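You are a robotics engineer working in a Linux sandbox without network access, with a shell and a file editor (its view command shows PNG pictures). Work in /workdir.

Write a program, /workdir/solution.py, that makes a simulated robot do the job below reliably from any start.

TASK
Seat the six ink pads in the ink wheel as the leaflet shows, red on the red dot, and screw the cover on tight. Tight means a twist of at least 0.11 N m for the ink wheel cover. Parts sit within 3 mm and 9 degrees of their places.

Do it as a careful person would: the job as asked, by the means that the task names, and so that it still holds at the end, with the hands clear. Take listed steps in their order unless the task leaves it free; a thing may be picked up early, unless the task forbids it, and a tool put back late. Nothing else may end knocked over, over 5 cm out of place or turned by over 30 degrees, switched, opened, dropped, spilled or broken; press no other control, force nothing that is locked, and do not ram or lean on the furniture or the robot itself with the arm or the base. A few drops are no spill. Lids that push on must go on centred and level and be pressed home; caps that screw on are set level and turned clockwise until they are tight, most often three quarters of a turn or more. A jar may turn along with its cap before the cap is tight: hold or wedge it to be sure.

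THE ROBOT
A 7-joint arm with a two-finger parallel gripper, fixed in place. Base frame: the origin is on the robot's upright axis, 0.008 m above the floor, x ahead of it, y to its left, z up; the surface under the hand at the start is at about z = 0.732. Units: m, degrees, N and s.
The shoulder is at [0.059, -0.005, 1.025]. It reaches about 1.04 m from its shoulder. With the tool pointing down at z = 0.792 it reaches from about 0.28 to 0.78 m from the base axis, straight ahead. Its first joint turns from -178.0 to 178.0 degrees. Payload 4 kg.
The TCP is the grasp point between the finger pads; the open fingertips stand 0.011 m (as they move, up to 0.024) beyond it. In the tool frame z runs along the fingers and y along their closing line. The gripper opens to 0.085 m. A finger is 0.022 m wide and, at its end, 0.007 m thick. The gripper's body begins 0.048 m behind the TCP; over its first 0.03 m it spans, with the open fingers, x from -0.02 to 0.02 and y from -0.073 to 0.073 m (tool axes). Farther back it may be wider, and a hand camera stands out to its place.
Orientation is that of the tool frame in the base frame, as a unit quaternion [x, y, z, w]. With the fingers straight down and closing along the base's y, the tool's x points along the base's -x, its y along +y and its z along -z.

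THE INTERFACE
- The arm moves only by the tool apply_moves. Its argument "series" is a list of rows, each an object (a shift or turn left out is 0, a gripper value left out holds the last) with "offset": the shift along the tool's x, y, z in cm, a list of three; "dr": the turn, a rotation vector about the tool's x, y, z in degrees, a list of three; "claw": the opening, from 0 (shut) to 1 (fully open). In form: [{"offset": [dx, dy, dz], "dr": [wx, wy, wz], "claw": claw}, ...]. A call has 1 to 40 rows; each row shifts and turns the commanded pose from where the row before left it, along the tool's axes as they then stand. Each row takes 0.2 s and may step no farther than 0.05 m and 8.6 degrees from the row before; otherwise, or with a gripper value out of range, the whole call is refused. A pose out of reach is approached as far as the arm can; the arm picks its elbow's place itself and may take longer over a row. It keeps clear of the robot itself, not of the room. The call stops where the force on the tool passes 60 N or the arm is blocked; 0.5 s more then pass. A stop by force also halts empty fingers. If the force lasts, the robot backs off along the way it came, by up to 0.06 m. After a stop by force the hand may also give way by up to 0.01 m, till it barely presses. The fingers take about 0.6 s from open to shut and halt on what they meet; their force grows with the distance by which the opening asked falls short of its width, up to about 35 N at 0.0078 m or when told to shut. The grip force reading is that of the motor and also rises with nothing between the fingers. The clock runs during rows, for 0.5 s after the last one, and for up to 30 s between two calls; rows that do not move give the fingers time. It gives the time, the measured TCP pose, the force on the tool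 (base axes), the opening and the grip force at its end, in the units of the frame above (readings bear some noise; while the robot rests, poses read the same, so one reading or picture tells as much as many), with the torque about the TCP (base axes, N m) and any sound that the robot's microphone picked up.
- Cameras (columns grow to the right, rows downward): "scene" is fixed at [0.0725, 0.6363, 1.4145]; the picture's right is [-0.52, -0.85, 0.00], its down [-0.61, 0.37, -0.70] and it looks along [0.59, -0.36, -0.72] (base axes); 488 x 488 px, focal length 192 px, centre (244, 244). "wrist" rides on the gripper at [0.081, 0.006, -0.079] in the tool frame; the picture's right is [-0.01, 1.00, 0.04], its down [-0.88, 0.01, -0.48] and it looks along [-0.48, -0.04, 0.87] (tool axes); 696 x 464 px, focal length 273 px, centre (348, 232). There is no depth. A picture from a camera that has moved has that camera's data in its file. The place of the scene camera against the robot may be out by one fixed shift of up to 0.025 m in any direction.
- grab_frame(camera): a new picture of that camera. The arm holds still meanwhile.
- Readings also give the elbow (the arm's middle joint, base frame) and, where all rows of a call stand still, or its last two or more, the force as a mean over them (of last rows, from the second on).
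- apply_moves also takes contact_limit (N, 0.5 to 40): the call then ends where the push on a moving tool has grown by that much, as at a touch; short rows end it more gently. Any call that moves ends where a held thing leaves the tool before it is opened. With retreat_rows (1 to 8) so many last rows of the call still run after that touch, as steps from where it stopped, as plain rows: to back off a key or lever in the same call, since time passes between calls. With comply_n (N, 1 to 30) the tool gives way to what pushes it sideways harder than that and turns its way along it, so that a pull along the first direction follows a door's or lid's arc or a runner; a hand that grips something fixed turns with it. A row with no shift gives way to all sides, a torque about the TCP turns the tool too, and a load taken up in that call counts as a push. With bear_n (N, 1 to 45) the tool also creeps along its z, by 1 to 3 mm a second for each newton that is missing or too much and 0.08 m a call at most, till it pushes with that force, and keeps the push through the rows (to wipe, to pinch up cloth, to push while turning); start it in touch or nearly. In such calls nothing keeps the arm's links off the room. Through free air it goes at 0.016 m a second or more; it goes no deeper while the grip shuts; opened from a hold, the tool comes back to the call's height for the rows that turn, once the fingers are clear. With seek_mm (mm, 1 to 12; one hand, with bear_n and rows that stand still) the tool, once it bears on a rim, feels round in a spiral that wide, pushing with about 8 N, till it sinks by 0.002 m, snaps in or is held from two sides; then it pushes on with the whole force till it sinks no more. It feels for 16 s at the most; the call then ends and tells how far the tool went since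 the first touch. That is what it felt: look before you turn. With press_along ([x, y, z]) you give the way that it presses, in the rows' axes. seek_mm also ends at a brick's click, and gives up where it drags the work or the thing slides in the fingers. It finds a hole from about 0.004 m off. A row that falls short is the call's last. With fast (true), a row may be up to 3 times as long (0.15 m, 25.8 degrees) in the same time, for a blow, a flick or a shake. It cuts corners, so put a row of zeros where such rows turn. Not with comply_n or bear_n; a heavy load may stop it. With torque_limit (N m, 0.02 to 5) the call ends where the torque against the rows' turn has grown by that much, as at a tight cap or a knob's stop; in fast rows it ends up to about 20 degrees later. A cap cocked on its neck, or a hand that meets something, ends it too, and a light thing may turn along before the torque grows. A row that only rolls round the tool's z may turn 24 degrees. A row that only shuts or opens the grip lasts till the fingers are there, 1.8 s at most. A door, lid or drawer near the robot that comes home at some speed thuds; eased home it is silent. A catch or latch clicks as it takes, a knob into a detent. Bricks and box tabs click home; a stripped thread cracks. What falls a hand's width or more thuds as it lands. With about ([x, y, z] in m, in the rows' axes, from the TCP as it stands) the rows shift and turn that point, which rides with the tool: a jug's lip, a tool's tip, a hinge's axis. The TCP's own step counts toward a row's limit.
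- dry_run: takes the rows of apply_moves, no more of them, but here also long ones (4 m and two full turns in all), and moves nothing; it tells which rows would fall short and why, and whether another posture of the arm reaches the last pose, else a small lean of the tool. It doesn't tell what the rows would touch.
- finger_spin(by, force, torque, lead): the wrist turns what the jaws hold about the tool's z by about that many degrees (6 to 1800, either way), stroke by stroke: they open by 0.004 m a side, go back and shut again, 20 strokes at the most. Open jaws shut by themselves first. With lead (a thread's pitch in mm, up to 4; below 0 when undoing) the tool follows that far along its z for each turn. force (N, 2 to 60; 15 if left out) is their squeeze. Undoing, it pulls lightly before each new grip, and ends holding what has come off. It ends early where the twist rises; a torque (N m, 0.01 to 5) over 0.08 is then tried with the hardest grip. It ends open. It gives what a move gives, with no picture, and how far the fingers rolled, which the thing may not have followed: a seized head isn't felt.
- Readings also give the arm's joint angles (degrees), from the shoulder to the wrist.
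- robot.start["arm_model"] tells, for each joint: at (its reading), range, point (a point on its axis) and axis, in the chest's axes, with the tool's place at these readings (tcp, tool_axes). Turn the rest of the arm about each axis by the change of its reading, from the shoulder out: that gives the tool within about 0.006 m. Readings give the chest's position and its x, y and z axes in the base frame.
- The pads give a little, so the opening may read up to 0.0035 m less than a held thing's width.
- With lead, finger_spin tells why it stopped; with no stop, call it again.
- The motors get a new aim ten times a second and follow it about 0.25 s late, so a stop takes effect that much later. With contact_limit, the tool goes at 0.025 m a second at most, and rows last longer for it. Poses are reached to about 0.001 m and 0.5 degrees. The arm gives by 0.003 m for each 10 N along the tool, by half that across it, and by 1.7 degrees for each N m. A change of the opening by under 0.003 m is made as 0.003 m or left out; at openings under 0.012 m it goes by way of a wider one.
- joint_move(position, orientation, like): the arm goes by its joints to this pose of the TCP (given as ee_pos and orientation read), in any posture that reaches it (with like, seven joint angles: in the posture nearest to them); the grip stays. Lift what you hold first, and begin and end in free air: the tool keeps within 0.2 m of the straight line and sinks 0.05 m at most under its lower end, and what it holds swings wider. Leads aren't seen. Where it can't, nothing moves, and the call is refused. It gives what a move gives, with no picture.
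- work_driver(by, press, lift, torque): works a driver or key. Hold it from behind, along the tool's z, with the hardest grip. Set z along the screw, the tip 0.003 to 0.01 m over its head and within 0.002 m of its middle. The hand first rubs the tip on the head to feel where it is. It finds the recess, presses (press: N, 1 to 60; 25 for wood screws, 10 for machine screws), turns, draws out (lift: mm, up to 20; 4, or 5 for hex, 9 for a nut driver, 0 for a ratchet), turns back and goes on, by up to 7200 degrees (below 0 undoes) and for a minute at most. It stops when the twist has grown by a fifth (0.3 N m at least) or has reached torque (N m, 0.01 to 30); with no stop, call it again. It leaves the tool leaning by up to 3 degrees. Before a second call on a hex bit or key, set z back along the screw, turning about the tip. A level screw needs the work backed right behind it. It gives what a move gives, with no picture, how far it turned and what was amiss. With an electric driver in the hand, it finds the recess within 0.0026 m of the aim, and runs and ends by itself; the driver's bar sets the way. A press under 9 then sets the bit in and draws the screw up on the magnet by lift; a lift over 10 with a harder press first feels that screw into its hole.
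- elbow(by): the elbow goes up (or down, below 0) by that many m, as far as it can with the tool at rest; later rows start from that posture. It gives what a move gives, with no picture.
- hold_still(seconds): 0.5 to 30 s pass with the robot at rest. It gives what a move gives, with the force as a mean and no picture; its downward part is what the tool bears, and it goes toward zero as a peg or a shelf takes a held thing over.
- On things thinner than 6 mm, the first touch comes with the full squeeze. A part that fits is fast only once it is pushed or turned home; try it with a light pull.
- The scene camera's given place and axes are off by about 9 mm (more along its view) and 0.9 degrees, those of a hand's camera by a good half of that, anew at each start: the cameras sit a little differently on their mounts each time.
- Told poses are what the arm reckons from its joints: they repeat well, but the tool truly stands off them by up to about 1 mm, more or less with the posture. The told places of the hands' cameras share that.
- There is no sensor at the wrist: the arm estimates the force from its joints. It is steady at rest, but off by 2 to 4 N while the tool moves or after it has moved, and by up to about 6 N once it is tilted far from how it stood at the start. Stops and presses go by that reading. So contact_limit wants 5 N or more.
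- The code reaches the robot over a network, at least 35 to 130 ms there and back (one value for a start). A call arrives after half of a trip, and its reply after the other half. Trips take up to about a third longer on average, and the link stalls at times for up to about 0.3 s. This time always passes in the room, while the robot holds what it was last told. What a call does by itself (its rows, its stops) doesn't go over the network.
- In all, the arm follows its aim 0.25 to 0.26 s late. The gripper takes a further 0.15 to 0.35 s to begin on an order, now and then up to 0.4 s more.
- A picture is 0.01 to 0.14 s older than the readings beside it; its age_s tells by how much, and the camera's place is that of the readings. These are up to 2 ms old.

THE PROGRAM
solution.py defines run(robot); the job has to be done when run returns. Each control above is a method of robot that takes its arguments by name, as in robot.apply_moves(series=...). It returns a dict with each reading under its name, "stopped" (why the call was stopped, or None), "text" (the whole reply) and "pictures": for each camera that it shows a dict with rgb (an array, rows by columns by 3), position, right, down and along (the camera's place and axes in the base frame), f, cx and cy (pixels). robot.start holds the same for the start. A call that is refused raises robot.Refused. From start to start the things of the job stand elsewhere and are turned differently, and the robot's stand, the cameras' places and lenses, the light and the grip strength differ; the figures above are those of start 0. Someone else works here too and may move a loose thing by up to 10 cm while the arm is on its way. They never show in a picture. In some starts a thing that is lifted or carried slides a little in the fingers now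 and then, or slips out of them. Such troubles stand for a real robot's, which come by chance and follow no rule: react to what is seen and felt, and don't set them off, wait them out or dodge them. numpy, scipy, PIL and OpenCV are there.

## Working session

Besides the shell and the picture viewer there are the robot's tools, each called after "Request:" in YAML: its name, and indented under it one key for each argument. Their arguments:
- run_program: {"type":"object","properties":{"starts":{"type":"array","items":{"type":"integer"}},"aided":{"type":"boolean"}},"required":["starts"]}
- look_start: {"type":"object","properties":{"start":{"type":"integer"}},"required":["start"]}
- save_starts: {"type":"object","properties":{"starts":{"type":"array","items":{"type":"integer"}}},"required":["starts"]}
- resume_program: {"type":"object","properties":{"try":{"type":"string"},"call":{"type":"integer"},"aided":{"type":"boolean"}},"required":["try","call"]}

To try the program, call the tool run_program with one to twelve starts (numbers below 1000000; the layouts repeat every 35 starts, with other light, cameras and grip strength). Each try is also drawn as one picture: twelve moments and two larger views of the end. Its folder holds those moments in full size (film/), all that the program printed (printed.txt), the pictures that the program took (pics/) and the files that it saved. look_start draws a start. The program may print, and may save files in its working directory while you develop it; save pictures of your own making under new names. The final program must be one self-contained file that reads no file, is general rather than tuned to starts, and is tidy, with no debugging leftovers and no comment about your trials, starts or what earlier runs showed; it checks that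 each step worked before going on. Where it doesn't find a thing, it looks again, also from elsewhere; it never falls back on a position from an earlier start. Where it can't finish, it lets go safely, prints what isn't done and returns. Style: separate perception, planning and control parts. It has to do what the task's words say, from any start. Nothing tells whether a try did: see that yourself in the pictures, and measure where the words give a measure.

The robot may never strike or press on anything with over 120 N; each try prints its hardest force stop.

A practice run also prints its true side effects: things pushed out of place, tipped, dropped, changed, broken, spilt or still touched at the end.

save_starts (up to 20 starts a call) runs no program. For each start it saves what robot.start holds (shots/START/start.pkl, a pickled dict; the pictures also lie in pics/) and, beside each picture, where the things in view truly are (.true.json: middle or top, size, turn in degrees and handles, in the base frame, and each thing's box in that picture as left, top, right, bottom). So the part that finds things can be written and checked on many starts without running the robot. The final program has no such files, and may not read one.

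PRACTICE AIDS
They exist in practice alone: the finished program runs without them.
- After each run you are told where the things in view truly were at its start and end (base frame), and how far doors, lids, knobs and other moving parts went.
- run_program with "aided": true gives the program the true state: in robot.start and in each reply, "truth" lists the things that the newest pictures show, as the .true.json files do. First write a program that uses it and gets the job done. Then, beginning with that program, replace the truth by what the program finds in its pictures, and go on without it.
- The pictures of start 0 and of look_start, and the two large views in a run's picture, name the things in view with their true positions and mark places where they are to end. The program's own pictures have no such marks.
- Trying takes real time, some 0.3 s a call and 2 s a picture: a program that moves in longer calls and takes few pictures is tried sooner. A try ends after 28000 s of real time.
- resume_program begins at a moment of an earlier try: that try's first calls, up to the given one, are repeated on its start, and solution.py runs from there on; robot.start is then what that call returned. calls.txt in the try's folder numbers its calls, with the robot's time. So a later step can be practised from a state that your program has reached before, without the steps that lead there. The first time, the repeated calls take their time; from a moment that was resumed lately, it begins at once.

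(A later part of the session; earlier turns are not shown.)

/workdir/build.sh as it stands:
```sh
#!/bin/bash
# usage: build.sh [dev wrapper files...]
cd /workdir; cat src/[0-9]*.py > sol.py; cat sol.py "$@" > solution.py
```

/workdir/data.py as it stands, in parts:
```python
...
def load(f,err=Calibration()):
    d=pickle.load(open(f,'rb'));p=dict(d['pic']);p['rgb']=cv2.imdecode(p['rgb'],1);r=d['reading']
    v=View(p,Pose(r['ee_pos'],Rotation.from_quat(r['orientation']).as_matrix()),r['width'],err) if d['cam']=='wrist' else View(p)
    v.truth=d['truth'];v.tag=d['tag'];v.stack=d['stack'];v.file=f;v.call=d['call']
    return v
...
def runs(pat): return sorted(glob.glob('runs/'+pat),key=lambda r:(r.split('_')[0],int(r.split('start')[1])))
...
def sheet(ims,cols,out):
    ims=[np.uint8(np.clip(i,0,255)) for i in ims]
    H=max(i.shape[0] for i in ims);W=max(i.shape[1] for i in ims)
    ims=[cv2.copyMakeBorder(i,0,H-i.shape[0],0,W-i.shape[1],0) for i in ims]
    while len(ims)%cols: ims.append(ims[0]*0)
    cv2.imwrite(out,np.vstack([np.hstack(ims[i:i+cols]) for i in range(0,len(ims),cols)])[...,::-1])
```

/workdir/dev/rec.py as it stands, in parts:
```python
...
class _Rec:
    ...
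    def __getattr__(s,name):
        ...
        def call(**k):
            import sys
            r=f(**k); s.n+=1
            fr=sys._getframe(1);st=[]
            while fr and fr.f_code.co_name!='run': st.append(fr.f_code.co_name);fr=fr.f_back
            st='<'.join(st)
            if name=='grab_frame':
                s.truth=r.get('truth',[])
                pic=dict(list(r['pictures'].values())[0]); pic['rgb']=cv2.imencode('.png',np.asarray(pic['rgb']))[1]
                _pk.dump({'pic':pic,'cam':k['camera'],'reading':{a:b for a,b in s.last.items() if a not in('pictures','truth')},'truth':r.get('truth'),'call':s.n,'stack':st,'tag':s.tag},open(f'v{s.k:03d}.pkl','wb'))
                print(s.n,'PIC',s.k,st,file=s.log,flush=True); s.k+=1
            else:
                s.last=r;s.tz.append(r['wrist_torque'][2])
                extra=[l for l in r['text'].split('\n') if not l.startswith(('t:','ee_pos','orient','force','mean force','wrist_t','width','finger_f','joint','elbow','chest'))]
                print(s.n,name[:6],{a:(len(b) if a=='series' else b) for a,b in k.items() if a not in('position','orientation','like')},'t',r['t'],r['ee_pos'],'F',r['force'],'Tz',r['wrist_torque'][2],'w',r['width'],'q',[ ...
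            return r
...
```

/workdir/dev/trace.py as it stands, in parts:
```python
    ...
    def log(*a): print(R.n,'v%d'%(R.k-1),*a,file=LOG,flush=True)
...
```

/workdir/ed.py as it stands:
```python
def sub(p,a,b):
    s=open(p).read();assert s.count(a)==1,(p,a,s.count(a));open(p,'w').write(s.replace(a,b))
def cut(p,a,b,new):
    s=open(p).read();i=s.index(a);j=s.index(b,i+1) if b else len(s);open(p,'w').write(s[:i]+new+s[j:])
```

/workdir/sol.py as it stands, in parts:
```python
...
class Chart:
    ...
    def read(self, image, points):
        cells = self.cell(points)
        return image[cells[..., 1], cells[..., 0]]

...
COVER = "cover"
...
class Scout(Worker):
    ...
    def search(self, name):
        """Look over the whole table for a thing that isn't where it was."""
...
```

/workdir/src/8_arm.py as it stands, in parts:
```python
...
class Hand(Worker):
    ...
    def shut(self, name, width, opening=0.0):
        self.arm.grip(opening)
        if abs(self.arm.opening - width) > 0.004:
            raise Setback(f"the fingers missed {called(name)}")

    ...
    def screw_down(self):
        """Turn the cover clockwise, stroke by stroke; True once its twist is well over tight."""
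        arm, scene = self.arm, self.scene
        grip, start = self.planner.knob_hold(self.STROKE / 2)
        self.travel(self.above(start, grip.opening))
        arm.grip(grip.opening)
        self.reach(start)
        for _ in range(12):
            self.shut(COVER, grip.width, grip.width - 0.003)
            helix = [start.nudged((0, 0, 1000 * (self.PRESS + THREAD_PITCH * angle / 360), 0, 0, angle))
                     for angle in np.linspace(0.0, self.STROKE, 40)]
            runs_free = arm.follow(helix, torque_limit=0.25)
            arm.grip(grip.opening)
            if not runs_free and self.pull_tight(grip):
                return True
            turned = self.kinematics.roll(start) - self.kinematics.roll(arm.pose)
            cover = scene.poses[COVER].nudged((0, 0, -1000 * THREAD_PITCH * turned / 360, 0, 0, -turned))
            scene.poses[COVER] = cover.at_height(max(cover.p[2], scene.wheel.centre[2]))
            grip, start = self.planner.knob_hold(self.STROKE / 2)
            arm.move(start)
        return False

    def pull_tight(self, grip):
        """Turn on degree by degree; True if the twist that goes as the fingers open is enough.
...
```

```bash
cd /workdir; mkdir -p versions; cp sol.py versions/v014.py; cat > brief.py <<'E'
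import sys,re,glob
from data import runs
for R in runs(sys.argv[1]):
    L=open(R+'/log.txt').read().split('\n');M=open(R+'/moves.txt').read().split('\n')
    gaps=[l.split()[4] for l in L if 'lower gap' in l];costs=[l.split()[4] for l in L if ' plan ' in l]
    held=[float(l.split()[3]) for l in L if '  held' in l];th=[float(l.split()[4]) for l in L if ' there' in l and '>>' not in l]
    print(R[5:],'gaps',*gaps,'| costs',*costs,'| min held',min(held,default=0),'there',min(th,default=0),'elbow',sum(' elbow ' in m for m in M))
    for l in L:
        if re.search('NOT THERE|SEARCH|TIGHT|not tight|rim None|HOOK|>> (?!Done)|UPEND',l): print('    ',l[:170])
    if not any('>> Done' in l for l in L): print('    ***** NOT DONE')
E
python brief.py '014*'; grep -B1 -A1 " elbow " runs/014_start2/moves.txt | cut -c1-150 | head -8; grep "screw_down" runs/014_start2/moves.txt | cut -c1-175 | tail -22
```

```text
014_start2 gaps 0.1 0.3 4.5 0.6 0.0 0.3 0.5 | costs 0.0 2.8 0.2 0.0 0.0 0.2 0.2 | min held 0.71 there 0.73 elbow 1
     250 v72 TIGHT [-0.05, -0.07, 0.16, 0.13, 0.45, -0.15]
014_start9 gaps 0.5 1.7 0.2 0.5 0.4 0.6 0.4 | costs 0.5 0.5 0.0 0.5 2.8 0.0 0.8 | min held 0.77 there 0.68 elbow 1
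     255 v72 not tight [0.24, 0.31, 0.33, 0.33, 0.3, 0.08]
     265 v72 TIGHT [-0.14, -0.09, 0.07, 0.04, 0.32, -0.08]
014_start13 gaps 1.1 0.9 0.5 0.4 0.5 0.4 0.5 | costs 0.0 0.0 0.5 0.0 4.0 0.4 0.0 0.2 | min held 0.72 there 0.63 elbow 3
     53 v21  NOT THERE red 0.00 [ 0. -0. -0.  0. -0.  0.]
     53 v21 >> Trying again to seat the red pad: the red pad is not where it was.
     79 v32 SEARCH red
     303 v93 not tight [-0.08, -0.09, -0.1, -0.04, 0.01, 0.05]
     315 v93 TIGHT [0.15, 0.13, -0.03, 0.14, 0.56, -0.08]
014_start20 gaps 0.4 0.7 0.2 0.5 0.4 1.0 1.8 | costs 2.0 0.0 0.0 0.0 0.0 0.2 0.2 | min held 0.71 there 0.66 elbow 2
     257 v80 not tight [-0.03, 0.02, -0.02, -0.11, -0.15, -0.14]
     288 v80 not tight [-0.02, -0.07, 0.02, 0.03, -0.12, -0.16]
     297 v80 TIGHT [0.03, -0.09, 0.16, 0.04, 0.44, 0.13]
13 PIC 6 look<look_from<sight_wheel<measure_wheel<g<survey<persist
14 elbow {'by': 0.3} t 24.7 [0.6257, 0.0546, 0.9765] F [-0.9, 1.3, 0.0] Tz -0.22 w 0.0 q [16, 39, 22, 65, -14, 79, -122] out of reach, approached as f
15 apply_ {'series': 7} t 26.8 [0.6045, 0.1504, 0.8463] F [0.2, 1.3, 2.5] Tz -0.05 w 0.0 q [23, 45, 15, 77, -13, 59, -117]  order<follow<go<travel<loo
229 apply_ {'series': 24} t 447.0 [0.6592, 0.0978, 0.8131] F [0.5, 0.1, 1.7] Tz -0.15 w 0.0365 q [-2, 55, -24, 67, 22, 62, 82]  order<follow<go<move<screw_down<close_wheel<per
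230 apply_ {'series': 1} t 448.4 [0.6588, 0.0982, 0.8145] F [-1.8, -0.4, 3.1] Tz -0.18 w 0.0267 q [-2, 55, -24, 67, 22, 62, 82]  order<grip<shut<screw_down<close_wheel<persist
231 apply_ {'series': 40, 'torque_limit': 0.25} t 457.4 [0.659, 0.0978, 0.814] F [-2.4, -0.1, 2.9] Tz -0.03 w 0.0267 q [18, 53, 19, 68, -18, 62, -73]  order<follow<screw_down<
232 apply_ {'series': 1} t 459.3 [0.6589, 0.0979, 0.814] F [0.6, 0.9, -0.2] Tz -0.04 w 0.0359 q [18, 53, 19, 68, -18, 62, -73]  order<grip<screw_down<close_wheel<persist
233 apply_ {'series': 24} t 464.7 [0.6591, 0.0984, 0.8139] F [-0.2, 0.2, 1.3] Tz -0.18 w 0.0359 q [-2, 55, -24, 67, 22, 62, 82]  order<follow<go<move<screw_down<close_wheel<pe
234 apply_ {'series': 1} t 465.8 [0.6586, 0.0983, 0.8142] F [-0.7, 0.2, 1.3] Tz -0.16 w 0.0267 q [-2, 55, -24, 67, 22, 62, 82]  order<grip<shut<screw_down<close_wheel<persist
235 apply_ {'series': 40, 'torque_limit': 0.25} t 475.2 [0.659, 0.0973, 0.8135] F [-0.8, -0.8, 3.4] Tz -0.04 w 0.0267 q [18, 53, 20, 68, -18, 62, -74]  order<follow<screw_down
236 apply_ {'series': 1} t 476.3 [0.6591, 0.0979, 0.812] F [-0.6, 1.2, 1.3] Tz -0.25 w 0.0359 q [18, 54, 20, 68, -18, 62, -74]  order<grip<screw_down<close_wheel<persist
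237 apply_ {'series': 24} t 481.7 [0.6596, 0.0979, 0.8143] F [-0.2, 1.4, 0.3] Tz -0.08 w 0.0359 q [-2, 55, -24, 67, 22, 62, 81]  order<follow<go<move<screw_down<close_wheel<pe
238 apply_ {'series': 1} t 483.0 [0.6588, 0.0979, 0.8147] F [-3.3, 0.2, 1.7] Tz -0.18 w 0.0267 q [-2, 55, -24, 66, 22, 62, 81]  order<grip<shut<screw_down<close_wheel<persist
239 apply_ {'series': 40, 'torque_limit': 0.25} t 494.8 [0.6588, 0.0977, 0.8142] F [-3.5, 0.7, 5.2] Tz -0.12 w 0.0267 q [18, 53, 20, 68, -18, 61, -74]  order<follow<screw_down
240 apply_ {'series': 1} t 496.5 [0.6588, 0.0977, 0.8142] F [0.2, 1.8, 1.4] Tz -0.14 w 0.0367 q [18, 53, 20, 68, -18, 61, -74]  order<grip<screw_down<close_wheel<persist
241 apply_ {'series': 24} t 501.9 [0.6591, 0.0983, 0.8146] F [-0.5, 0.7, 1.1] Tz -0.15 w 0.0367 q [-2, 55, -23, 67, 22, 62, 80]  order<follow<go<move<screw_down<close_wheel<pe
242 apply_ {'series': 1} t 503.1 [0.6589, 0.098, 0.8145] F [-0.3, 0.7, 1.1] Tz -0.2 w 0.0267 q [-2, 55, -23, 67, 22, 62, 80]  order<grip<shut<screw_down<close_wheel<persist
243 apply_ {'series': 40, 'torque_limit': 0.25} t 508.1 [0.6592, 0.0979, 0.8143] F [1.3, 1.7, 2.2] Tz -0.21 w 0.0267 q [6, 53, -7, 68, 6, 60, 20] stopped in row 17: the torque
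244 apply_ {'series': 1} t 509.4 [0.6592, 0.0979, 0.8143] F [1.0, 1.3, 1.7] Tz -0.09 w 0.0367 q [6, 53, -7, 68, 6, 60, 20]  order<grip<screw_down<close_wheel<persist
245 apply_ {'series': 1} t 510.7 [0.6592, 0.0979, 0.8144] F [1.1, 1.3, 1.9] Tz -0.05 w 0.0267 q [6, 53, -7, 68, 6, 60, 20]  order<grip<shut<pull_tight<g<screw_down<close_wheel
246 apply_ {'series': 2} t 511.7 [0.6592, 0.0979, 0.8144] F [-0.1, 1.1, 4.8] Tz -0.07 w 0.0267 q [6, 53, -7, 68, 6, 60, 20]  order<follow<go<move<pull_tight<g<screw_down<close
247 apply_ {'series': 2} t 512.8 [0.6592, 0.0979, 0.8144] F [-0.2, 1.1, 5.0] Tz 0.16 w 0.0267 q [6, 53, -7, 68, 6, 60, 20]  order<follow<go<move<pull_tight<g<screw_down<close_
248 apply_ {'series': 2} t 513.8 [0.6592, 0.0979, 0.8144] F [0.1, 1.6, 5.1] Tz 0.13 w 0.0267 q [6, 53, -6, 68, 6, 60, 19]  order<follow<go<move<pull_tight<g<screw_down<close_w
249 apply_ {'series': 2} t 514.9 [0.6592, 0.0979, 0.8144] F [0.1, 1.2, 5.1] Tz 0.45 w 0.0267 q [6, 53, -6, 68, 6, 60, 19]  order<follow<go<move<pull_tight<g<screw_down<close_w
250 apply_ {'series': 1} t 516.1 [0.6591, 0.0981, 0.812] F [0.4, 1.0, 1.5] Tz -0.15 w 0.0365 q [6, 53, -6, 68, 6, 59, 18]  order<grip<pull_tight<g<screw_down<close_wheel<persi
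```

```bash
cd /workdir && cat > tz.py <<'E'
import sys,re
from data import runs
for R in runs(sys.argv[1]):
    out=[]
    for l in open(R+'/moves.txt'):
        if 'screw_down' in l and 'PIC' not in l:
            tz=re.search(r'Tz (\S+)',l)[1];q7=re.search(r'q \[.*?(-?\d+)\]',l)[1];fz=re.search(r'F \[.*?, .*?, (.*?)\]',l)[1]
            if 'torque_limit' in l:
                m=re.search(r'stopped in row (\d+)',l);out.append(('\n   STOP%s'%m[1] if m else 'run')+'(%s)'%tz)
            elif 'pull_tight' in l: out.append(('shut:' if 'shut' in l else 'open:' if 'grip<' in l else '')+tz)
    print(R,*out)
E
python tz.py '014*'
```

```text
runs/014_start2 run(-0.04) run(-0.18) run(-0.03) run(-0.04) run(-0.12) 
   STOP17(-0.21) shut:-0.05 -0.07 0.16 0.13 0.45 open:-0.15
runs/014_start9 run(-0.16) run(-0.03) run(0.11) run(-0.09) run(-0.15) 
   STOP11(-0.2) shut:-0.08 0.07 0.2 0.09 0.05 0.24 0.31 0.33 0.33 0.3 open:0.08 
   STOP3(-0.13) shut:-0.14 -0.09 0.07 0.04 0.32 open:-0.08
runs/014_start13 run(0.02) run(-0.11) run(0.01) run(-0.06) run(-0.14) shut:-0.07 -0.08 -0.01 -0.02 -0.05 -0.08 -0.09 -0.1 -0.04 0.01 open:0.05 
   STOP11(-0.21) shut:-0.06 -0.03 0.15 0.13 -0.03 0.14 0.56 open:-0.08
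runs/014_start20 run(0.0) 
   STOP31(0.0) shut:-0.01 0.01 0.08 -0.02 0.01 -0.03 0.02 -0.02 -0.11 -0.15 open:-0.14 run(-0.02) run(-0.01) run(0.07) run(0.02) run(-0.16) shut:-0.1 -0.06 0.05 0.05 -0.1 -0.02 -0.07 0.02 0.03 -0.12 open:-0.16 
   STOP21(-0.19) shut:-0.09 0.16 0.04 0.44 open:0.13
```

```bash
cd /workdir && grep "torque_limit" runs/014_start13/moves.txt | cut -c100-260 | tail -3; sed -n 3,16p runs/014_start13/log.txt; grep -B7 -A3 "gap 4.5" runs/014_start2/log.txt; cat > vs.py <<'E'
import sys
from data import *
ims=[]
for a in sys.argv[1:]:
    R,ks=a.split(':')
    for k in ks.split(','):
        v=load(f'runs/{R}/v{int(k):03d}.pkl');im=cv2.resize(v.raw,None,fx=.62,fy=.62,interpolation=cv2.INTER_AREA);cv2.putText(im,k,(5,18),0,.6,(255,0,255),2);ims.append(im)
sheet(ims,3,'t.png')
E
python vs.py 014_start13:20,21,22,23,24,33
```

```text
 Tz -0.06 w 0.0309 q [6, 48, -14, 78, 13, 56, -100]  order<follow<screw_down<close_wheel<persist
 Tz -0.14 w 0.0303 q [6, 48, -14, 78, 12, 56, -101]  order<follow<screw_down<close_wheel<persist
9] Tz -0.21 w 0.0316 q [-9, 56, -45, 77, 41, 64, 15] stopped in row 11: the torque grew by the amount asked; the commanded pose is now the meas order<follow<scre
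49 v20  there red 0.95 [-0.2 -0.   0.  -0.   0.   1.3]
49 v20 locate red [595.1 -82.    0. ] tilt 0 ERR [-0.5  0.3  0.1] yaw 0 true tilt 0
49 v20  plan red 0.0 head 165 pitch 0 cost 0.0 roll -120->-29
53 v21  NOT THERE red 0.00 [ 0. -0. -0.  0. -0.  0.]
53 v21 >> Trying again to seat the red pad: the red pad is not where it was.
79 v32 SEARCH red
86 v35  there red 0.94 [ 0.5 -0.2 -0.   0.   0.   0.1]
86 v35 locate red [541.3 -31.5   0. ] tilt 0 ERR [-0.5 -0.   0.2] yaw 0 true tilt 0
86 v35  plan red 0.0 head 165 pitch 0 cost 0.0 roll -123->-29
90 v36  there red 0.90 [ 0.4  0.  -0.  -0.  -0.   1.9]
93 v37   held 0.91 [ 0.6  0.   0.1 -0.  -0.1  0. ] w 30.9
96 v38   held 0.95 [-0.3  0.1 -0.2 -0.  -1.6 -0.2] w 30.9
96 v38  rim (array([-0.7,  0.1]), 0.0)
99 v38  lower gap 1.1 [ 0.8 -0.4 -1.1 -0.1  0.1 -0. ] [-0.1, -1.1, -2.2]
94 v34  there yellow 0.93 [-0.3  0.3 -0.  -0.  -0.   0.9]
94 v34 locate yellow [476.5 109.1  -6.5] tilt 0 ERR [ 0.5 -0.1  0.9] yaw 2 true tilt 0
94 v34  plan yellow 0.2 head -165 pitch 0 cost 0.0 roll 14->-110
98 v35  there yellow 0.88 [ 0.9  0.6 -0.   0.  -0.  -1.1]
101 v36   held 0.93 [ 0.9  0.1  0.1 -0.   0.3 -0. ] w 26.7
104 v37   held 0.87 [-0.4 -0.2 -0.4 -0.  -0.3  0.2] w 26.7
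104 v37  rim (array([-0.2,  0.1]), 0.0)
107 v37  lower gap 4.5 [-0.4  0.7 -4.5  0.4  0.2  0.3] [0.6, -0.2, 2.6]
110 v38  rim (array([0.2, 0.2]), 0.0)
110 v38  there yellow 0.88 [ 0.2  0.2 -0.   0.  -0.   1. ]
117 v41  there blue 0.96 [-0.2 -0.2 -0.   0.  -0.   1.3]
```

View /workdir/t.png

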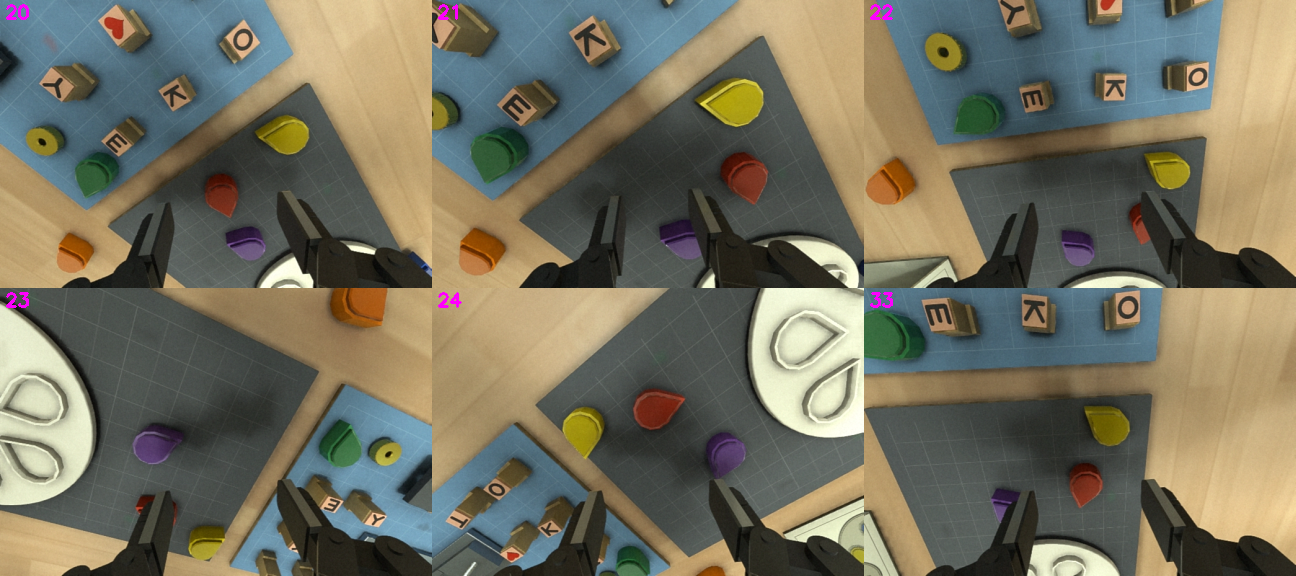

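```bash
cd /workdir && grep "screw_down" runs/014_start13/moves.txt | cut -c1-130 | sed -n 17,25p
```

```text
287 apply_ {'series': 40, 'torque_limit': 0.25} t 584.6 [0.6082, 0.1326, 0.8229] F [-1.8, 1.0, 1.9] Tz -0.06 w 0.0309 q [6, 48, -1
288 apply_ {'series': 1} t 585.9 [0.6083, 0.1312, 0.8206] F [-1.5, 0.9, -4.0] Tz -0.01 w 0.0401 q [6, 48, -14, 78, 13, 55, -100]  
289 apply_ {'series': 24} t 591.3 [0.6079, 0.1313, 0.823] F [0.1, -0.9, -1.6] Tz 0.02 w 0.0401 q [-12, 60, -55, 77, 50, 69, 54]  o
290 apply_ {'series': 1} t 592.8 [0.6085, 0.1314, 0.824] F [-0.3, -1.1, 1.5] Tz 0.02 w 0.0303 q [-12, 60, -55, 77, 50, 69, 54]  or
291 apply_ {'series': 40, 'torque_limit': 0.25} t 601.4 [0.6083, 0.1324, 0.8234] F [0.6, -0.4, 1.0] Tz -0.14 w 0.0303 q [6, 48, -1
292 apply_ {'series': 1} t 602.7 [0.6076, 0.1316, 0.8212] F [-0.1, -1.0, -3.2] Tz -0.05 w 0.0401 q [6, 48, -14, 78, 12, 55, -101] 
293 apply_ {'series': 1} t 604.1 [0.6082, 0.1315, 0.8218] F [2.3, 0.6, -3.7] Tz -0.07 w 0.0309 q [6, 48, -14, 79, 13, 55, -101]  o
294 apply_ {'series': 2} t 605.2 [0.6083, 0.1315, 0.8218] F [0.0, 0.6, -0.6] Tz -0.08 w 0.0309 q [6, 48, -14, 78, 12, 55, -101]  o
295 apply_ {'series': 2} t 606.3 [0.6083, 0.1316, 0.8218] F [-1.6, 0.4, -0.3] Tz -0.01 w 0.0309 q [6, 48, -13, 78, 12, 55, -102]  
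```

```bash
cd /workdir && python - <<'E'
from ed import *
p='src/8_arm.py'
sub(p,'''"""Turn the cover clockwise, stroke by stroke; True once its twist is well over tight."""
        arm, scene = self.arm, self.scene
''','''"""Turn the cover clockwise, stroke by stroke; True once it has twice proved tight."""
        arm, scene, proofs = self.arm, self.scene, 0
''')
sub(p,'''            if not runs_free and self.pull_tight(grip):
                return True
''','''            proofs += not runs_free and self.pull_tight(grip)
            if proofs == 2:
                return True
''')
sub(p,"for _ in range(12):\n            self.shut(COVER","for _ in range(18):\n            self.shut(COVER")
sub('dev/rec.py',"' '.join(e[:90] for e in extra),st","' '.join(e[:90] for e in extra),'STOPPED' if r['stopped'] else '',st")
E
./build.sh dev/rec.py dev/trace.py; python -c "import sol"; df -h /workdir | tail -1; du -sh runs
```

```text
/dev/vda        252G  2.8G   79G   4% /
1.3G	runs
```

Request:
run_program:
  starts: [1,3,4,5,6,7,10,11,12,14,15,16]
  aided: true

```text
start 1: the program ran to its end; ended at 612 s after 318 calls; force stops 0; side effects: none; picture: runs/015_start1/film.png
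truly, at the start (base frame, m): ink wheel base middle [0.645, 0.222, 0.769], turned -109.0 degrees; petal ink pad middle [0.637, 0.046, 0.757], turned 49.0 degrees; petal ink pad middle [0.624, -0.02, 0.757], turned -75.0 degrees; petal ink pad middle [0.503, 0.077, 0.754], turned -128.0 degrees; petal ink pad middle [0.476, 0.248, 0.751], turned -40.0 degrees; petal ink pad middle [0.805, -0.081, 0.751], turned 100.0 degrees; petal ink pad middle [0.674, -0.04, 0.757], turned -67.0 degrees; ink wheel cover middle [0.679, 0.412, 0.771], turned 87.0 degrees
truly, at the end (base frame, m): ink wheel base middle [0.646, 0.222, 0.769], turned -109.0 degrees; petal ink pad middle [0.694, 0.205, 0.769], turned -109.0 degrees; petal ink pad middle [0.655, 0.173, 0.769], turned -169.0 degrees; petal ink pad middle [0.608, 0.189, 0.769], turned 130.0 degrees; petal ink pad middle [0.599, 0.238, 0.769], turned 71.0 degrees; petal ink pad middle [0.637, 0.272, 0.769], turned 10.0 degrees; petal ink pad middle [0.684, 0.255, 0.769], turned -49.0 degrees; ink wheel cover middle [0.646, 0.222, 0.784], turned 130.0 degrees; project board middle [0.649, 0.214, 0.744], turned -93.0 degrees; ink wheel leaflet middle [0.9, 0.189, 0.872], turned -92.0 degrees; letter e block middle [0.656, -0.118, 0.763], turned -91.0 degrees; letter k block middle [0.599, -0.115, 0.763], turned -100.0 degrees; letter o block middle [0.542, -0.113, 0.763], turned -89.0 degrees; letter y block middle [0.654, -0.17, 0.763], turned -87.0 degrees; heart block middle [0.597, -0.168, 0.763], turned -96.0 degrees; letter t block middle [0.54, -0.165, 0.763], turned -84.0 degrees
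Done: clockwise from the red dot sit red, orange, yellow, blue, green, purple, and the cover is tight.

start 3: the program ran to its end; ended at 585 s after 293 calls; force stops 0; side effects: none; picture: runs/015_start3/film.png
truly, at the start (base frame, m): ink wheel base middle [0.594, 0.22, 0.764], turned -83.0 degrees; petal ink pad middle [0.602, -0.029, 0.751], turned -26.0 degrees; petal ink pad middle [0.65, 0.003, 0.751], turned 43.0 degrees; petal ink pad middle [0.524, -0.019, 0.751], turned -86.0 degrees; petal ink pad middle [0.696, -0.093, 0.751], turned -77.0 degrees; petal ink pad middle [0.449, 0.12, 0.744], turned -133.0 degrees; petal ink pad middle [0.599, 0.045, 0.751], turned 101.0 degrees; ink wheel cover middle [0.607, 0.412, 0.765], turned -156.0 degrees; letter o block middle [0.516, -0.118, 0.756], turned -87.0 degrees; letter k block middle [0.573, -0.119, 0.756], turned -98.0 degrees; letter t block middle [0.514, -0.171, 0.756], turned -82.0 degrees; letter e block middle [0.631, -0.12, 0.756], turned -89.0 degrees; heart block middle [0.572, -0.172, 0.756], turned -94.0 degrees; project board middle [0.61, 0.213, 0.737], turned -92.0 degrees; letter y block middle [0.63, -0.173, 0.756], turned -85.0 degrees
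truly, at the end (base frame, m): ink wheel base middle [0.594, 0.22, 0.764], turned -84.0 degrees; petal ink pad middle [0.647, 0.226, 0.764], turned -83.0 degrees; petal ink pad middle [0.626, 0.178, 0.764], turned -144.0 degrees; petal ink pad middle [0.573, 0.171, 0.764], turned 156.0 degrees; petal ink pad middle [0.541, 0.214, 0.764], turned 96.0 degrees; petal ink pad middle [0.562, 0.263, 0.764], turned 36.0 degrees; petal ink pad middle [0.616, 0.269, 0.764], turned -24.0 degrees; ink wheel cover middle [0.594, 0.22, 0.779], turned 48.0 degrees; project board middle [0.611, 0.213, 0.737], turned -92.0 degrees; ink wheel leaflet middle [0.887, 0.204, 0.877], turned -86.0 degrees; letter k block middle [0.573, -0.119, 0.756], turned -98.0 degrees; letter o block middle [0.516, -0.118, 0.756], turned -87.0 degrees; letter e block middle [0.631, -0.12, 0.756], turned -89.0 degrees; heart block middle [0.572, -0.172, 0.756], turned -94.0 degrees; letter t block middle [0.514, -0.171, 0.756], turned -82.0 degrees; letter y block middle [0.63, -0.173, 0.756], turned -85.0 degrees
Done: clockwise from the red dot sit red, orange, yellow, purple, blue, green, and the cover is tight.

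start 4: the program ran to its end; ended at 562 s after 304 calls; force stops 0; side effects: none; picture: runs/015_start4/film.png
truly, at the start (base frame, m): ink wheel base middle [0.622, 0.266, 0.769], turned -96.0 degrees; petal ink pad middle [0.734, 0.021, 0.758], turned -132.0 degrees; petal ink pad middle [0.615, 0.001, 0.758], turned 16.0 degrees; petal ink pad middle [0.436, 0.205, 0.751], turned -27.0 degrees; petal ink pad middle [0.624, 0.065, 0.758], turned 93.0 degrees; petal ink pad middle [0.571, 0.001, 0.758], turned -42.0 degrees; petal ink pad middle [0.684, -0.024, 0.754], turned 36.0 degrees; ink wheel cover middle [0.646, 0.45, 0.771], turned -8.0 degrees
truly, at the end (base frame, m): ink wheel base middle [0.622, 0.266, 0.769], turned -96.0 degrees; petal ink pad middle [0.669, 0.262, 0.769], turned -96.0 degrees; petal ink pad middle [0.642, 0.223, 0.769], turned -156.0 degrees; petal ink pad middle [0.595, 0.228, 0.769], turned 145.0 degrees; petal ink pad middle [0.574, 0.271, 0.769], turned 85.0 degrees; petal ink pad middle [0.603, 0.31, 0.769], turned 25.0 degrees; petal ink pad middle [0.65, 0.305, 0.769], turned -36.0 degrees; ink wheel cover middle [0.622, 0.266, 0.783], turned 114.0 degrees; project board middle [0.627, 0.254, 0.745], turned -88.0 degrees; ink wheel leaflet middle [0.905, 0.205, 0.881], turned -88.0 degrees; letter k block middle [0.609, -0.095, 0.764], turned -94.0 degrees; letter e block middle [0.665, -0.092, 0.764], turned -85.0 degrees; letter o block middle [0.552, -0.097, 0.764], turned -83.0 degrees; heart block middle [0.611, -0.147, 0.764], turned -90.0 degrees; letter y block middle [0.668, -0.144, 0.764], turned -81.0 degrees; thumb nut middle [0.727, -0.127, 0.754], turned 93.0 degrees
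Done: clockwise from the red dot sit red, orange, yellow, purple, blue, green, and the cover is tight.

start 5: the program ran to its end; ended at 537 s after 277 calls; force stops 0; side effects: none; picture: runs/015_start5/film.png
truly, at the start (base frame, m): ink wheel base middle [0.69, 0.174, 0.771], turned -74.0 degrees; petal ink pad middle [0.675, -0.044, 0.759], turned 157.0 degrees; petal ink pad middle [0.695, 0.028, 0.759], turned -36.0 degrees; petal ink pad middle [0.513, 0.22, 0.753], turned -107.0 degrees; petal ink pad middle [0.51, -0.015, 0.753], turned -45.0 degrees; petal ink pad middle [0.757, -0.002, 0.759], turned 63.0 degrees; petal ink pad middle [0.696, -0.08, 0.759], turned 33.0 degrees; ink wheel cover middle [0.648, 0.426, 0.772], turned 97.0 degrees; project board middle [0.672, 0.193, 0.746], turned -86.0 degrees
truly, at the end (base frame, m): ink wheel base middle [0.69, 0.174, 0.771], turned -74.0 degrees; petal ink pad middle [0.736, 0.187, 0.771], turned -74.0 degrees; petal ink pad middle [0.724, 0.141, 0.771], turned -134.0 degrees; petal ink pad middle [0.678, 0.128, 0.771], turned 165.0 degrees; petal ink pad middle [0.644, 0.161, 0.771], turned 105.0 degrees; petal ink pad middle [0.656, 0.207, 0.771], turned 46.0 degrees; petal ink pad middle [0.702, 0.22, 0.771], turned -14.0 degrees; ink wheel cover middle [0.69, 0.174, 0.784], turned 91.0 degrees; project board middle [0.673, 0.193, 0.746], turned -86.0 degrees; ink wheel leaflet middle [0.958, 0.163, 0.87], turned -83.0 degrees; letter e block middle [0.713, -0.123, 0.765], turned -85.0 degrees; letter k block middle [0.655, -0.126, 0.765], turned -94.0 degrees; letter o block middle [0.597, -0.128, 0.765], turned -83.0 degrees; thumb nut middle [0.776, -0.159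, 0.756], turned 93.0 degrees; letter y block middle [0.716, -0.176, 0.765], turned -81.0 degrees; heart block middle [0.658, -0.179, 0.765], turned -90.0 degrees
Done: clockwise from the red dot sit red, orange, yellow, blue, purple, green, and the cover is tight.

start 6: the program ran to its end; ended at 557 s after 273 calls; force stops 0; side effects: none; picture: runs/015_start6/film.png
truly, at the start (base frame, m): ink wheel base middle [0.618, 0.304, 0.769], turned -70.0 degrees; petal ink pad middle [0.618, 0.094, 0.757], turned 31.0 degrees; petal ink pad middle [0.72, 0.155, 0.757], turned 131.0 degrees; petal ink pad middle [0.426, 0.248, 0.75], turned 10.0 degrees; petal ink pad middle [0.492, 0.058, 0.755], turned 63.0 degrees; petal ink pad middle [0.737, 0.02, 0.757], turned -120.0 degrees; petal ink pad middle [0.608, 0.052, 0.757], turned 7.0 degrees; ink wheel cover middle [0.62, 0.494, 0.77], turned 104.0 degrees; letter t block middle [0.549, -0.054, 0.763], turned -74.0 degrees; letter o block middle [0.542, 0.0, 0.763], turned -79.0 degrees; heart block middle [0.608, -0.048, 0.763], turned -86.0 degrees; letter k block middle [0.602, 0.007, 0.763], turned -90.0 degrees; letter y block middle [0.667, -0.041, 0.763], turned -77.0 degrees; letter e block middle [0.661, 0.014, 0.763], turned -81.0 degrees; type holder middle [0.619, -0.231, 0.765], turned -83.0 degrees; project board middle [0.664, -0.226, 0.744], turned -83.0 degrees
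truly, at the end (base frame, m): ink wheel base middle [0.618, 0.304, 0.769], turned -70.0 degrees; petal ink pad middle [0.663, 0.32, 0.769], turned -70.0 degrees; petal ink pad middle [0.655, 0.274, 0.769], turned -130.0 degrees; petal ink pad middle [0.611, 0.257, 0.769], turned 170.0 degrees; petal ink pad middle [0.574, 0.288, 0.769], turned 111.0 degrees; petal ink pad middle [0.582, 0.335, 0.769], turned 50.0 degrees; petal ink pad middle [0.627, 0.35, 0.769], turned -10.0 degrees; ink wheel cover middle [0.618, 0.304, 0.782], turned 87.0 degrees; project board middle [0.6, 0.33, 0.744], turned -83.0 degrees; ink wheel leaflet middle [0.872, 0.362, 0.874], turned -84.0 degrees; letter e block middle [0.661, 0.014, 0.763], turned -81.0 degrees; letter k block middle [0.602, 0.007, 0.763], turned -90.0 degrees; letter o block middle [0.542, 0.0, 0.763], turned -79.0 degrees; letter y block middle [0.667, -0.041, 0.763], turned -77.0 degrees; heart block middle [0.608, -0.048, 0.763], turned -86.0 degrees; letter t block middle [0.549, -0.054, 0.763], turned -74.0 degrees
Done: clockwise from the red dot sit red, orange, yellow, blue, green, purple, and the cover is tight.

start 7: the program ran to its end; ended at 621 s after 342 calls; force stops 0; side effects: none; picture: runs/015_start7/film.png
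truly, at the start (base frame, m): ink wheel base middle [0.689, -0.036, 0.774], turned -83.0 degrees; petal ink pad middle [0.743, -0.193, 0.762], turned -34.0 degrees; petal ink pad middle [0.683, -0.231, 0.762], turned 144.0 degrees; petal ink pad middle [0.563, -0.221, 0.762], turned 126.0 degrees; petal ink pad middle [0.501, -0.044, 0.755], turned -51.0 degrees; petal ink pad middle [0.699, -0.273, 0.762], turned -120.0 degrees; petal ink pad middle [0.649, -0.177, 0.762], turned -19.0 degrees; ink wheel cover middle [0.676, 0.185, 0.775], turned -122.0 degrees; letter o block middle [0.594, -0.349, 0.767], turned -82.0 degrees; letter t block middle [0.598, -0.404, 0.767], turned -77.0 degrees; letter k block middle [0.653, -0.345, 0.767], turned -93.0 degrees; heart block middle [0.657, -0.4, 0.767], turned -89.0 degrees; letter e block middle [0.713, -0.341, 0.767], turned -84.0 degrees; letter y block middle [0.717, -0.395, 0.767], turned -80.0 degrees; project board middle [0.664, -0.012, 0.748], turned -87.0 degrees; thumb nut middle [0.778, -0.376, 0.757], turned 94.0 degrees
truly, at the end (base frame, m): ink wheel base middle [0.69, -0.037, 0.774], turned -83.0 degrees; petal ink pad middle [0.739, -0.03, 0.774], turned -82.0 degrees; petal ink pad middle [0.721, -0.077, 0.774], turned -143.0 degrees; petal ink pad middle [0.67, -0.084, 0.774], turned 157.0 degrees; petal ink pad middle [0.64, -0.043, 0.774], turned 98.0 degrees; petal ink pad middle [0.659, 0.004, 0.774], turned 38.0 degrees; petal ink pad middle [0.71, 0.01, 0.774], turned -24.0 degrees; ink wheel cover middle [0.69, -0.037, 0.789], turned 99.0 degrees; project board middle [0.665, -0.012, 0.748], turned -87.0 degrees; ink wheel leaflet middle [0.957, -0.04, 0.879], turned -91.0 degrees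; letter e block middle [0.713, -0.341, 0.767], turned -84.0 degrees; letter k block middle [0.653, -0.345, 0.767], turned -93.0 degrees; letter o block middle [0.594, -0.349, 0.767], turned -82.0 degrees; thumb nut middle [0.778, -0.376, 0.757], turned 94.0 degrees; letter y block middle [0.717, -0.395, 0.767], turned -80.0 degrees; heart block middle [0.657, -0.4, 0.767], turned -89.0 degrees
Done: clockwise from the red dot sit red, orange, yellow, blue, green, purple, and the cover is tight.

start 10: the program ran to its end; ended at 736 s after 369 calls; force stops 0; side effects: none; picture: runs/015_start10/film.png
truly, at the start (base frame, m): ink wheel base middle [0.617, 0.317, 0.766], turned -81.0 degrees; petal ink pad middle [0.717, 0.267, 0.754], turned -173.0 degrees; petal ink pad middle [0.679, 0.09, 0.754], turned -54.0 degrees; petal ink pad middle [0.611, 0.152, 0.754], turned -14.0 degrees; petal ink pad middle [0.667, -0.005, 0.754], turned -138.0 degrees; petal ink pad middle [0.416, 0.173, 0.747], turned 155.0 degrees; petal ink pad middle [0.483, 0.145, 0.754], turned -136.0 degrees; ink wheel cover middle [0.629, 0.554, 0.767], turned 129.0 degrees; type holder middle [0.538, -0.243, 0.762], turned -92.0 degrees; letter t block middle [0.495, -0.058, 0.76], turned -83.0 degrees; heart block middle [0.555, -0.06, 0.76], turned -95.0 degrees; project board middle [0.583, -0.245, 0.741], turned -92.0 degrees; letter o block middle [0.497, -0.004, 0.76], turned -88.0 degrees; letter y block middle [0.614, -0.062, 0.76], turned -86.0 degrees; clamp frame middle [0.657, -0.247, 0.76], turned -92.0 degrees; letter k block middle [0.556, -0.006, 0.76], turned -99.0 degrees
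truly, at the end (base frame, m): ink wheel base middle [0.616, 0.317, 0.766], turned -81.0 degrees; petal ink pad middle [0.662, 0.324, 0.766], turned -81.0 degrees; petal ink pad middle [0.645, 0.281, 0.766], turned -141.0 degrees; petal ink pad middle [0.599, 0.273, 0.766], turned 160.0 degrees; petal ink pad middle [0.569, 0.31, 0.766], turned 98.0 degrees; petal ink pad middle [0.586, 0.354, 0.766], turned 39.0 degrees; petal ink pad middle [0.632, 0.36, 0.766], turned -21.0 degrees; ink wheel cover middle [0.616, 0.317, 0.779], turned 130.0 degrees; project board middle [0.605, 0.324, 0.741], turned -92.0 degrees; ink wheel leaflet middle [0.877, 0.284, 0.867], turned -95.0 degrees; letter e block middle [0.616, -0.008, 0.76], turned -90.0 degrees; letter k block middle [0.556, -0.006, 0.76], turned -99.0 degrees; letter o block middle [0.497, -0.004, 0.76], turned -88.0 degrees; letter y block middle [0.614, -0.062, 0.76], turned -86.0 degrees; heart block middle [0.555, -0.06, 0.76], turned -95.0 degrees; letter t block middle [0.495, -0.058, 0.76], turned -83.0 degrees
Trying again to seat the purple pad: the fingers met something.
Trying again to seat the purple pad: the fingers met something.
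Trying again to seat the purple pad: the fingers met something.
Trying again to seat the purple pad: the fingers met something.
Trying again to seat the purple pad: the fingers met something.
Trying again to seat the purple pad: the fingers met something.
Trying again to seat the purple pad: the fingers met something.
Done: clockwise from the red dot sit red, orange, yellow, purple, blue, green, and the cover is tight.

start 11: the program ran to its end; ended at 542 s after 281 calls; force stops 0; side effects: none; picture: runs/015_start11/film.png
truly, at the start (base frame, m): ink wheel base middle [0.604, 0.208, 0.769], turned -101.0 degrees; petal ink pad middle [0.576, -0.036, 0.755], turned 122.0 degrees; petal ink pad middle [0.732, 0.087, 0.756], turned 104.0 degrees; petal ink pad middle [0.461, 0.188, 0.752], turned 114.0 degrees; petal ink pad middle [0.573, 0.093, 0.758], turned 172.0 degrees; petal ink pad middle [0.466, 0.055, 0.755], turned -18.0 degrees; petal ink pad middle [0.763, -0.04, 0.752], turned -107.0 degrees; ink wheel cover middle [0.631, 0.402, 0.771], turned 74.0 degrees; letter t block middle [0.501, -0.151, 0.764], turned -83.0 degrees; letter o block middle [0.503, -0.099, 0.764], turned -88.0 degrees; heart block middle [0.558, -0.153, 0.764], turned -95.0 degrees; type holder middle [0.542, -0.326, 0.765], turned -92.0 degrees; letter k block middle [0.56, -0.101, 0.764], turned -99.0 degrees; letter y block middle [0.614, -0.155, 0.764], turned -86.0 degrees; project board middle [0.584, -0.328, 0.745], turned -92.0 degrees; letter e block middle [0.616, -0.103, 0.764], turned -90.0 degrees
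truly, at the end (base frame, m): ink wheel base middle [0.604, 0.208, 0.769], turned -101.0 degrees; petal ink pad middle [0.649, 0.199, 0.769], turned -100.0 degrees; petal ink pad middle [0.62, 0.164, 0.769], turned -161.0 degrees; petal ink pad middle [0.574, 0.172, 0.769], turned 139.0 degrees; petal ink pad middle [0.558, 0.216, 0.769], turned 79.0 degrees; petal ink pad middle [0.589, 0.251, 0.769], turned 19.0 degrees; petal ink pad middle [0.635, 0.243, 0.769], turned -41.0 degrees; ink wheel cover middle [0.604, 0.208, 0.782], turned -131.0 degrees; project board middle [0.606, 0.232, 0.745], turned -92.0 degrees; ink wheel leaflet middle [0.886, 0.23, 0.881], turned -93.0 degrees; letter e block middle [0.616, -0.103, 0.764], turned -90.0 degrees; letter k block middle [0.56, -0.101, 0.764], turned -99.0 degrees; letter o block middle [0.503, -0.099, 0.764], turned -88.0 degrees; letter y block middle [0.614, -0.155, 0.764], turned -86.0 degrees; heart block middle [0.558, -0.153, 0.764], turned -95.0 degrees; letter t block middle [0.501, -0.151, 0.764], turned -83.0 degrees
Done: clockwise from the red dot sit red, orange, yellow, purple, blue, green, and the cover is tight.

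start 12: the program ran to its end; ended at 568 s after 315 calls; force stops 0; side effects: none; picture: runs/015_start12/film.png
truly, at the start (base frame, m): ink wheel base middle [0.282, -0.59, 0.773], turned 180.0 degrees; petal ink pad middle [0.062, -0.517, 0.762], turned 64.0 degrees; petal ink pad middle [0.17, -0.689, 0.762], turned 83.0 degrees; petal ink pad middle [0.129, -0.54, 0.762], turned 158.0 degrees; petal ink pad middle [0.026, -0.627, 0.762], turned 3.0 degrees; petal ink pad middle [0.158, -0.471, 0.762], turned 15.0 degrees; petal ink pad middle [0.055, -0.561, 0.762], turned 143.0 degrees; ink wheel cover middle [0.532, -0.578, 0.775], turned 160.0 degrees; letter o block middle [-0.015, -0.473, 0.768], turned -179.0 degrees; letter t block middle [-0.068, -0.471, 0.768], turned -174.0 degrees; letter k block middle [-0.017, -0.531, 0.768], turned 170.0 degrees; heart block middle [-0.071, -0.529, 0.768], turned 174.0 degrees; letter e block middle [-0.02, -0.589, 0.768], turned 179.0 degrees; letter y block middle [-0.073, -0.587, 0.768], turned -177.0 degrees; thumb nut middle [-0.062, -0.649, 0.759], turned -3.0 degrees
truly, at the end (base frame, m): ink wheel base middle [0.282, -0.59, 0.773], turned 180.0 degrees; petal ink pad middle [0.282, -0.637, 0.773], turned -180.0 degrees; petal ink pad middle [0.242, -0.614, 0.773], turned 120.0 degrees; petal ink pad middle [0.243, -0.567, 0.773], turned 60.0 degrees; petal ink pad middle [0.283, -0.543, 0.773], turned -1.0 degrees; petal ink pad middle [0.323, -0.567, 0.773], turned -60.0 degrees; petal ink pad middle [0.322, -0.613, 0.773], turned -121.0 degrees; ink wheel cover middle [0.282, -0.59, 0.787], turned -124.0 degrees; project board middle [0.308, -0.581, 0.749],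 turned 177.0 degrees; ink wheel leaflet middle [0.295, -0.849, 0.888], turned 177.0 degrees
Done: clockwise from the red dot sit red, orange, yellow, green, purple, blue, and the cover is tight.

start 14: the program ran to its end; ended at 556 s after 286 calls; force stops 0; side effects: none; picture: runs/015_start14/film.png
truly, at the start (base frame, m): ink wheel base middle [0.658, 0.23, 0.778], turned -72.0 degrees; petal ink pad middle [0.663, -0.008, 0.765], turned 102.0 degrees; petal ink pad middle [0.843, -0.002, 0.758], turned -30.0 degrees; petal ink pad middle [0.421, 0.032, 0.758], turned -31.0 degrees; petal ink pad middle [0.733, 0.057, 0.765], turned -103.0 degrees; petal ink pad middle [0.679, 0.056, 0.765], turned -109.0 degrees; petal ink pad middle [0.491, 0.189, 0.758], turned -86.0 degrees; ink wheel cover middle [0.627, 0.445, 0.779], turned -143.0 degrees; letter o block middle [0.585, -0.092, 0.77], turned -80.0 degrees; letter t block middle [0.591, -0.146, 0.77], turned -75.0 degrees; letter k block middle [0.644, -0.086, 0.77], turned -91.0 degrees; heart block middle [0.65, -0.14, 0.77], turned -87.0 degrees; letter e block middle [0.703, -0.079, 0.77], turned -82.0 degrees; letter y block middle [0.709, -0.133, 0.77], turned -78.0 degrees; project board middle [0.643, 0.239, 0.751], turned -84.0 degrees; thumb nut middle [0.769, -0.112, 0.76], turned 96.0 degrees
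truly, at the end (base frame, m): ink wheel base middle [0.659, 0.23, 0.778], turned -72.0 degrees; petal ink pad middle [0.707, 0.246, 0.778], turned -72.0 degrees; petal ink pad middle [0.698, 0.195, 0.778], turned -132.0 degrees; petal ink pad middle [0.648, 0.178, 0.778], turned 169.0 degrees; petal ink pad middle [0.608, 0.215, 0.778], turned 108.0 degrees; petal ink pad middle [0.619, 0.266, 0.778], turned 48.0 degrees; petal ink pad middle [0.669, 0.281, 0.778], turned -12.0 degrees; ink wheel cover middle [0.659, 0.23, 0.793], turned -56.0 degrees; project board middle [0.643, 0.239, 0.751], turned -84.0 degrees; ink wheel leaflet middle [0.905, 0.308, 0.879], turned -83.0 degrees; letter k block middle [0.644, -0.086, 0.77], turned -91.0 degrees; letter e block middle [0.703, -0.079, 0.77], turned -82.0 degrees; letter o block middle [0.585, -0.092, 0.77], turned -80.0 degrees; heart block middle [0.65, -0.14, 0.77], turned -87.0 degrees; letter y block middle [0.709, -0.133, 0.77], turned -78.0 degrees; letter t block middle [0.591, -0.146, 0.77], turned -75.0 degrees
Done: clockwise from the red dot sit red, orange, yellow, green, purple, blue, and the cover is tight.

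start 15: the program ran to its end; ended at 538 s after 287 calls; force stops 0; side effects: none; picture: runs/015_start15/film.png
truly, at the start (base frame, m): ink wheel base middle [0.608, 0.301, 0.771], turned -84.0 degrees; petal ink pad middle [0.703, 0.007, 0.756], turned -32.0 degrees; petal ink pad middle [0.475, 0.03, 0.753], turned -127.0 degrees; petal ink pad middle [0.465, 0.319, 0.753], turned 25.0 degrees; petal ink pad middle [0.748, 0.12, 0.759], turned 24.0 degrees; petal ink pad middle [0.632, 0.174, 0.759], turned 145.0 degrees; ink wheel cover middle [0.625, 0.525, 0.773], turned 62.0 degrees; letter o block middle [0.544, -0.042, 0.764], turned -84.0 degrees; letter k block middle [0.599, -0.041, 0.764], turned -95.0 degrees; letter t block middle [0.545, -0.093, 0.764], turned -79.0 degrees; letter e block middle [0.655, -0.039, 0.764], turned -86.0 degrees; heart block middle [0.601, -0.092, 0.764], turned -91.0 degrees; letter y block middle [0.656, -0.09, 0.764], turned -82.0 degrees; thumb nut middle [0.714, -0.075, 0.754], turned 92.0 degrees; type holder middle [0.596, -0.263, 0.765], turned -88.0 degrees; project board middle [0.638, -0.262, 0.746], turned -88.0 degrees
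truly, at the end (base frame, m): ink wheel base middle [0.608, 0.301, 0.771], turned -84.0 degrees; petal ink pad middle [0.658, 0.306, 0.771], turned -83.0 degrees; petal ink pad middle [0.638, 0.26, 0.771], turned -144.0 degrees; petal ink pad middle [0.588, 0.255, 0.771], turned 156.0 degrees; petal ink pad middle [0.558, 0.296, 0.771], turned 96.0 degrees; petal ink pad middle [0.578, 0.342, 0.771], turned 36.0 degrees; petal ink pad middle [0.628, 0.347, 0.771], turned -25.0 degrees; ink wheel cover middle [0.608, 0.301, 0.786], turned 160.0 degrees; project board middle [0.633, 0.315, 0.746], turned -86.0 degrees; ink wheel leaflet middle [0.914, 0.279, 0.879], turned -87.0 degrees; letter k block middle [0.599, -0.041, 0.764], turned -95.0 degrees; letter o block middle [0.544, -0.042, 0.764], turned -84.0 degrees; letter e block middle [0.655, -0.039, 0.764], turned -86.0 degrees; heart block middle [0.601, -0.092, 0.764], turned -91.0 degrees; letter t block middle [0.545, -0.093, 0.764], turned -79.0 degrees; letter y block middle [0.656, -0.09, 0.764], turned -82.0 degrees
Done: clockwise from the red dot sit red, orange, yellow, blue, purple, green, and the cover is tight.

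start 16: the program ran to its end; ended at 598 s after 322 calls; force stops 0; side effects: none; picture: runs/015_start16/film.png
truly, at the start (base frame, m): ink wheel base middle [0.193, -0.569, 0.776], turned -166.0 degrees; petal ink pad middle [-0.074, -0.654, 0.763], turned 168.0 degrees; petal ink pad middle [-0.01, -0.682, 0.763], turned 144.0 degrees; petal ink pad middle [-0.053, -0.551, 0.763], turned -29.0 degrees; petal ink pad middle [0.081, -0.666, 0.763], turned -15.0 degrees; petal ink pad middle [0.092, -0.454, 0.763], turned 81.0 degrees; petal ink pad middle [0.043, -0.511, 0.763], turned -86.0 degrees; ink wheel cover middle [0.383, -0.566, 0.777], turned -159.0 degrees; letter t block middle [-0.226, -0.463, 0.768], turned -173.0 degrees; letter o block middle [-0.173, -0.464, 0.768], turned -178.0 degrees; heart block middle [-0.227, -0.521, 0.768], turned 175.0 degrees; letter k block middle [-0.175, -0.522, 0.768], turned 171.0 degrees; letter y block middle [-0.229, -0.578, 0.768], turned -176.0 degrees; letter e block middle [-0.176, -0.579, 0.768], turned -180.0 degrees; type holder middle [-0.405, -0.506, 0.77], turned 178.0 degrees; thumb nut middle [-0.216, -0.639, 0.758], turned -2.0 degrees
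truly, at the end (base frame, m): ink wheel base middle [0.193, -0.569, 0.776], turned -166.0 degrees; petal ink pad middle [0.205, -0.62, 0.776], turned -166.0 degrees; petal ink pad middle [0.155, -0.606, 0.776], turned 134.0 degrees; petal ink pad middle [0.142, -0.556, 0.776], turned 73.0 degrees; petal ink pad middle [0.18, -0.519, 0.776], turned 15.0 degrees; petal ink pad middle [0.23, -0.534, 0.776], turned -46.0 degrees; petal ink pad middle [0.243, -0.584, 0.776], turned -105.0 degrees; ink wheel cover middle [0.193, -0.569, 0.791], turned -87.0 degrees; project board middle [0.18, -0.578, 0.749], turned 175.0 degrees; ink wheel leaflet middle [0.169, -0.834, 0.869], turned 177.0 degrees; letter k block middle [-0.175, -0.522, 0.768], turned 171.0 degrees; letter e block middle [-0.176, -0.579, 0.768], turned -180.0 degrees; letter o block middle [-0.173, -0.464, 0.768], turned -178.0 degrees; heart block middle [-0.227, -0.521, 0.768], turned 175.0 degrees; letter y block middle [-0.229, -0.578, 0.768], turned -176.0 degrees; letter t block middle [-0.226, -0.463, 0.768], turned -173.0 degrees
Trying again to set the cover on: stopped in row 7: the held thing left the tool; the commanded pose is now the measured one.
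Done: clockwise from the red dot sit red, orange, yellow, purple, green, blue, and the cover is tight.
```

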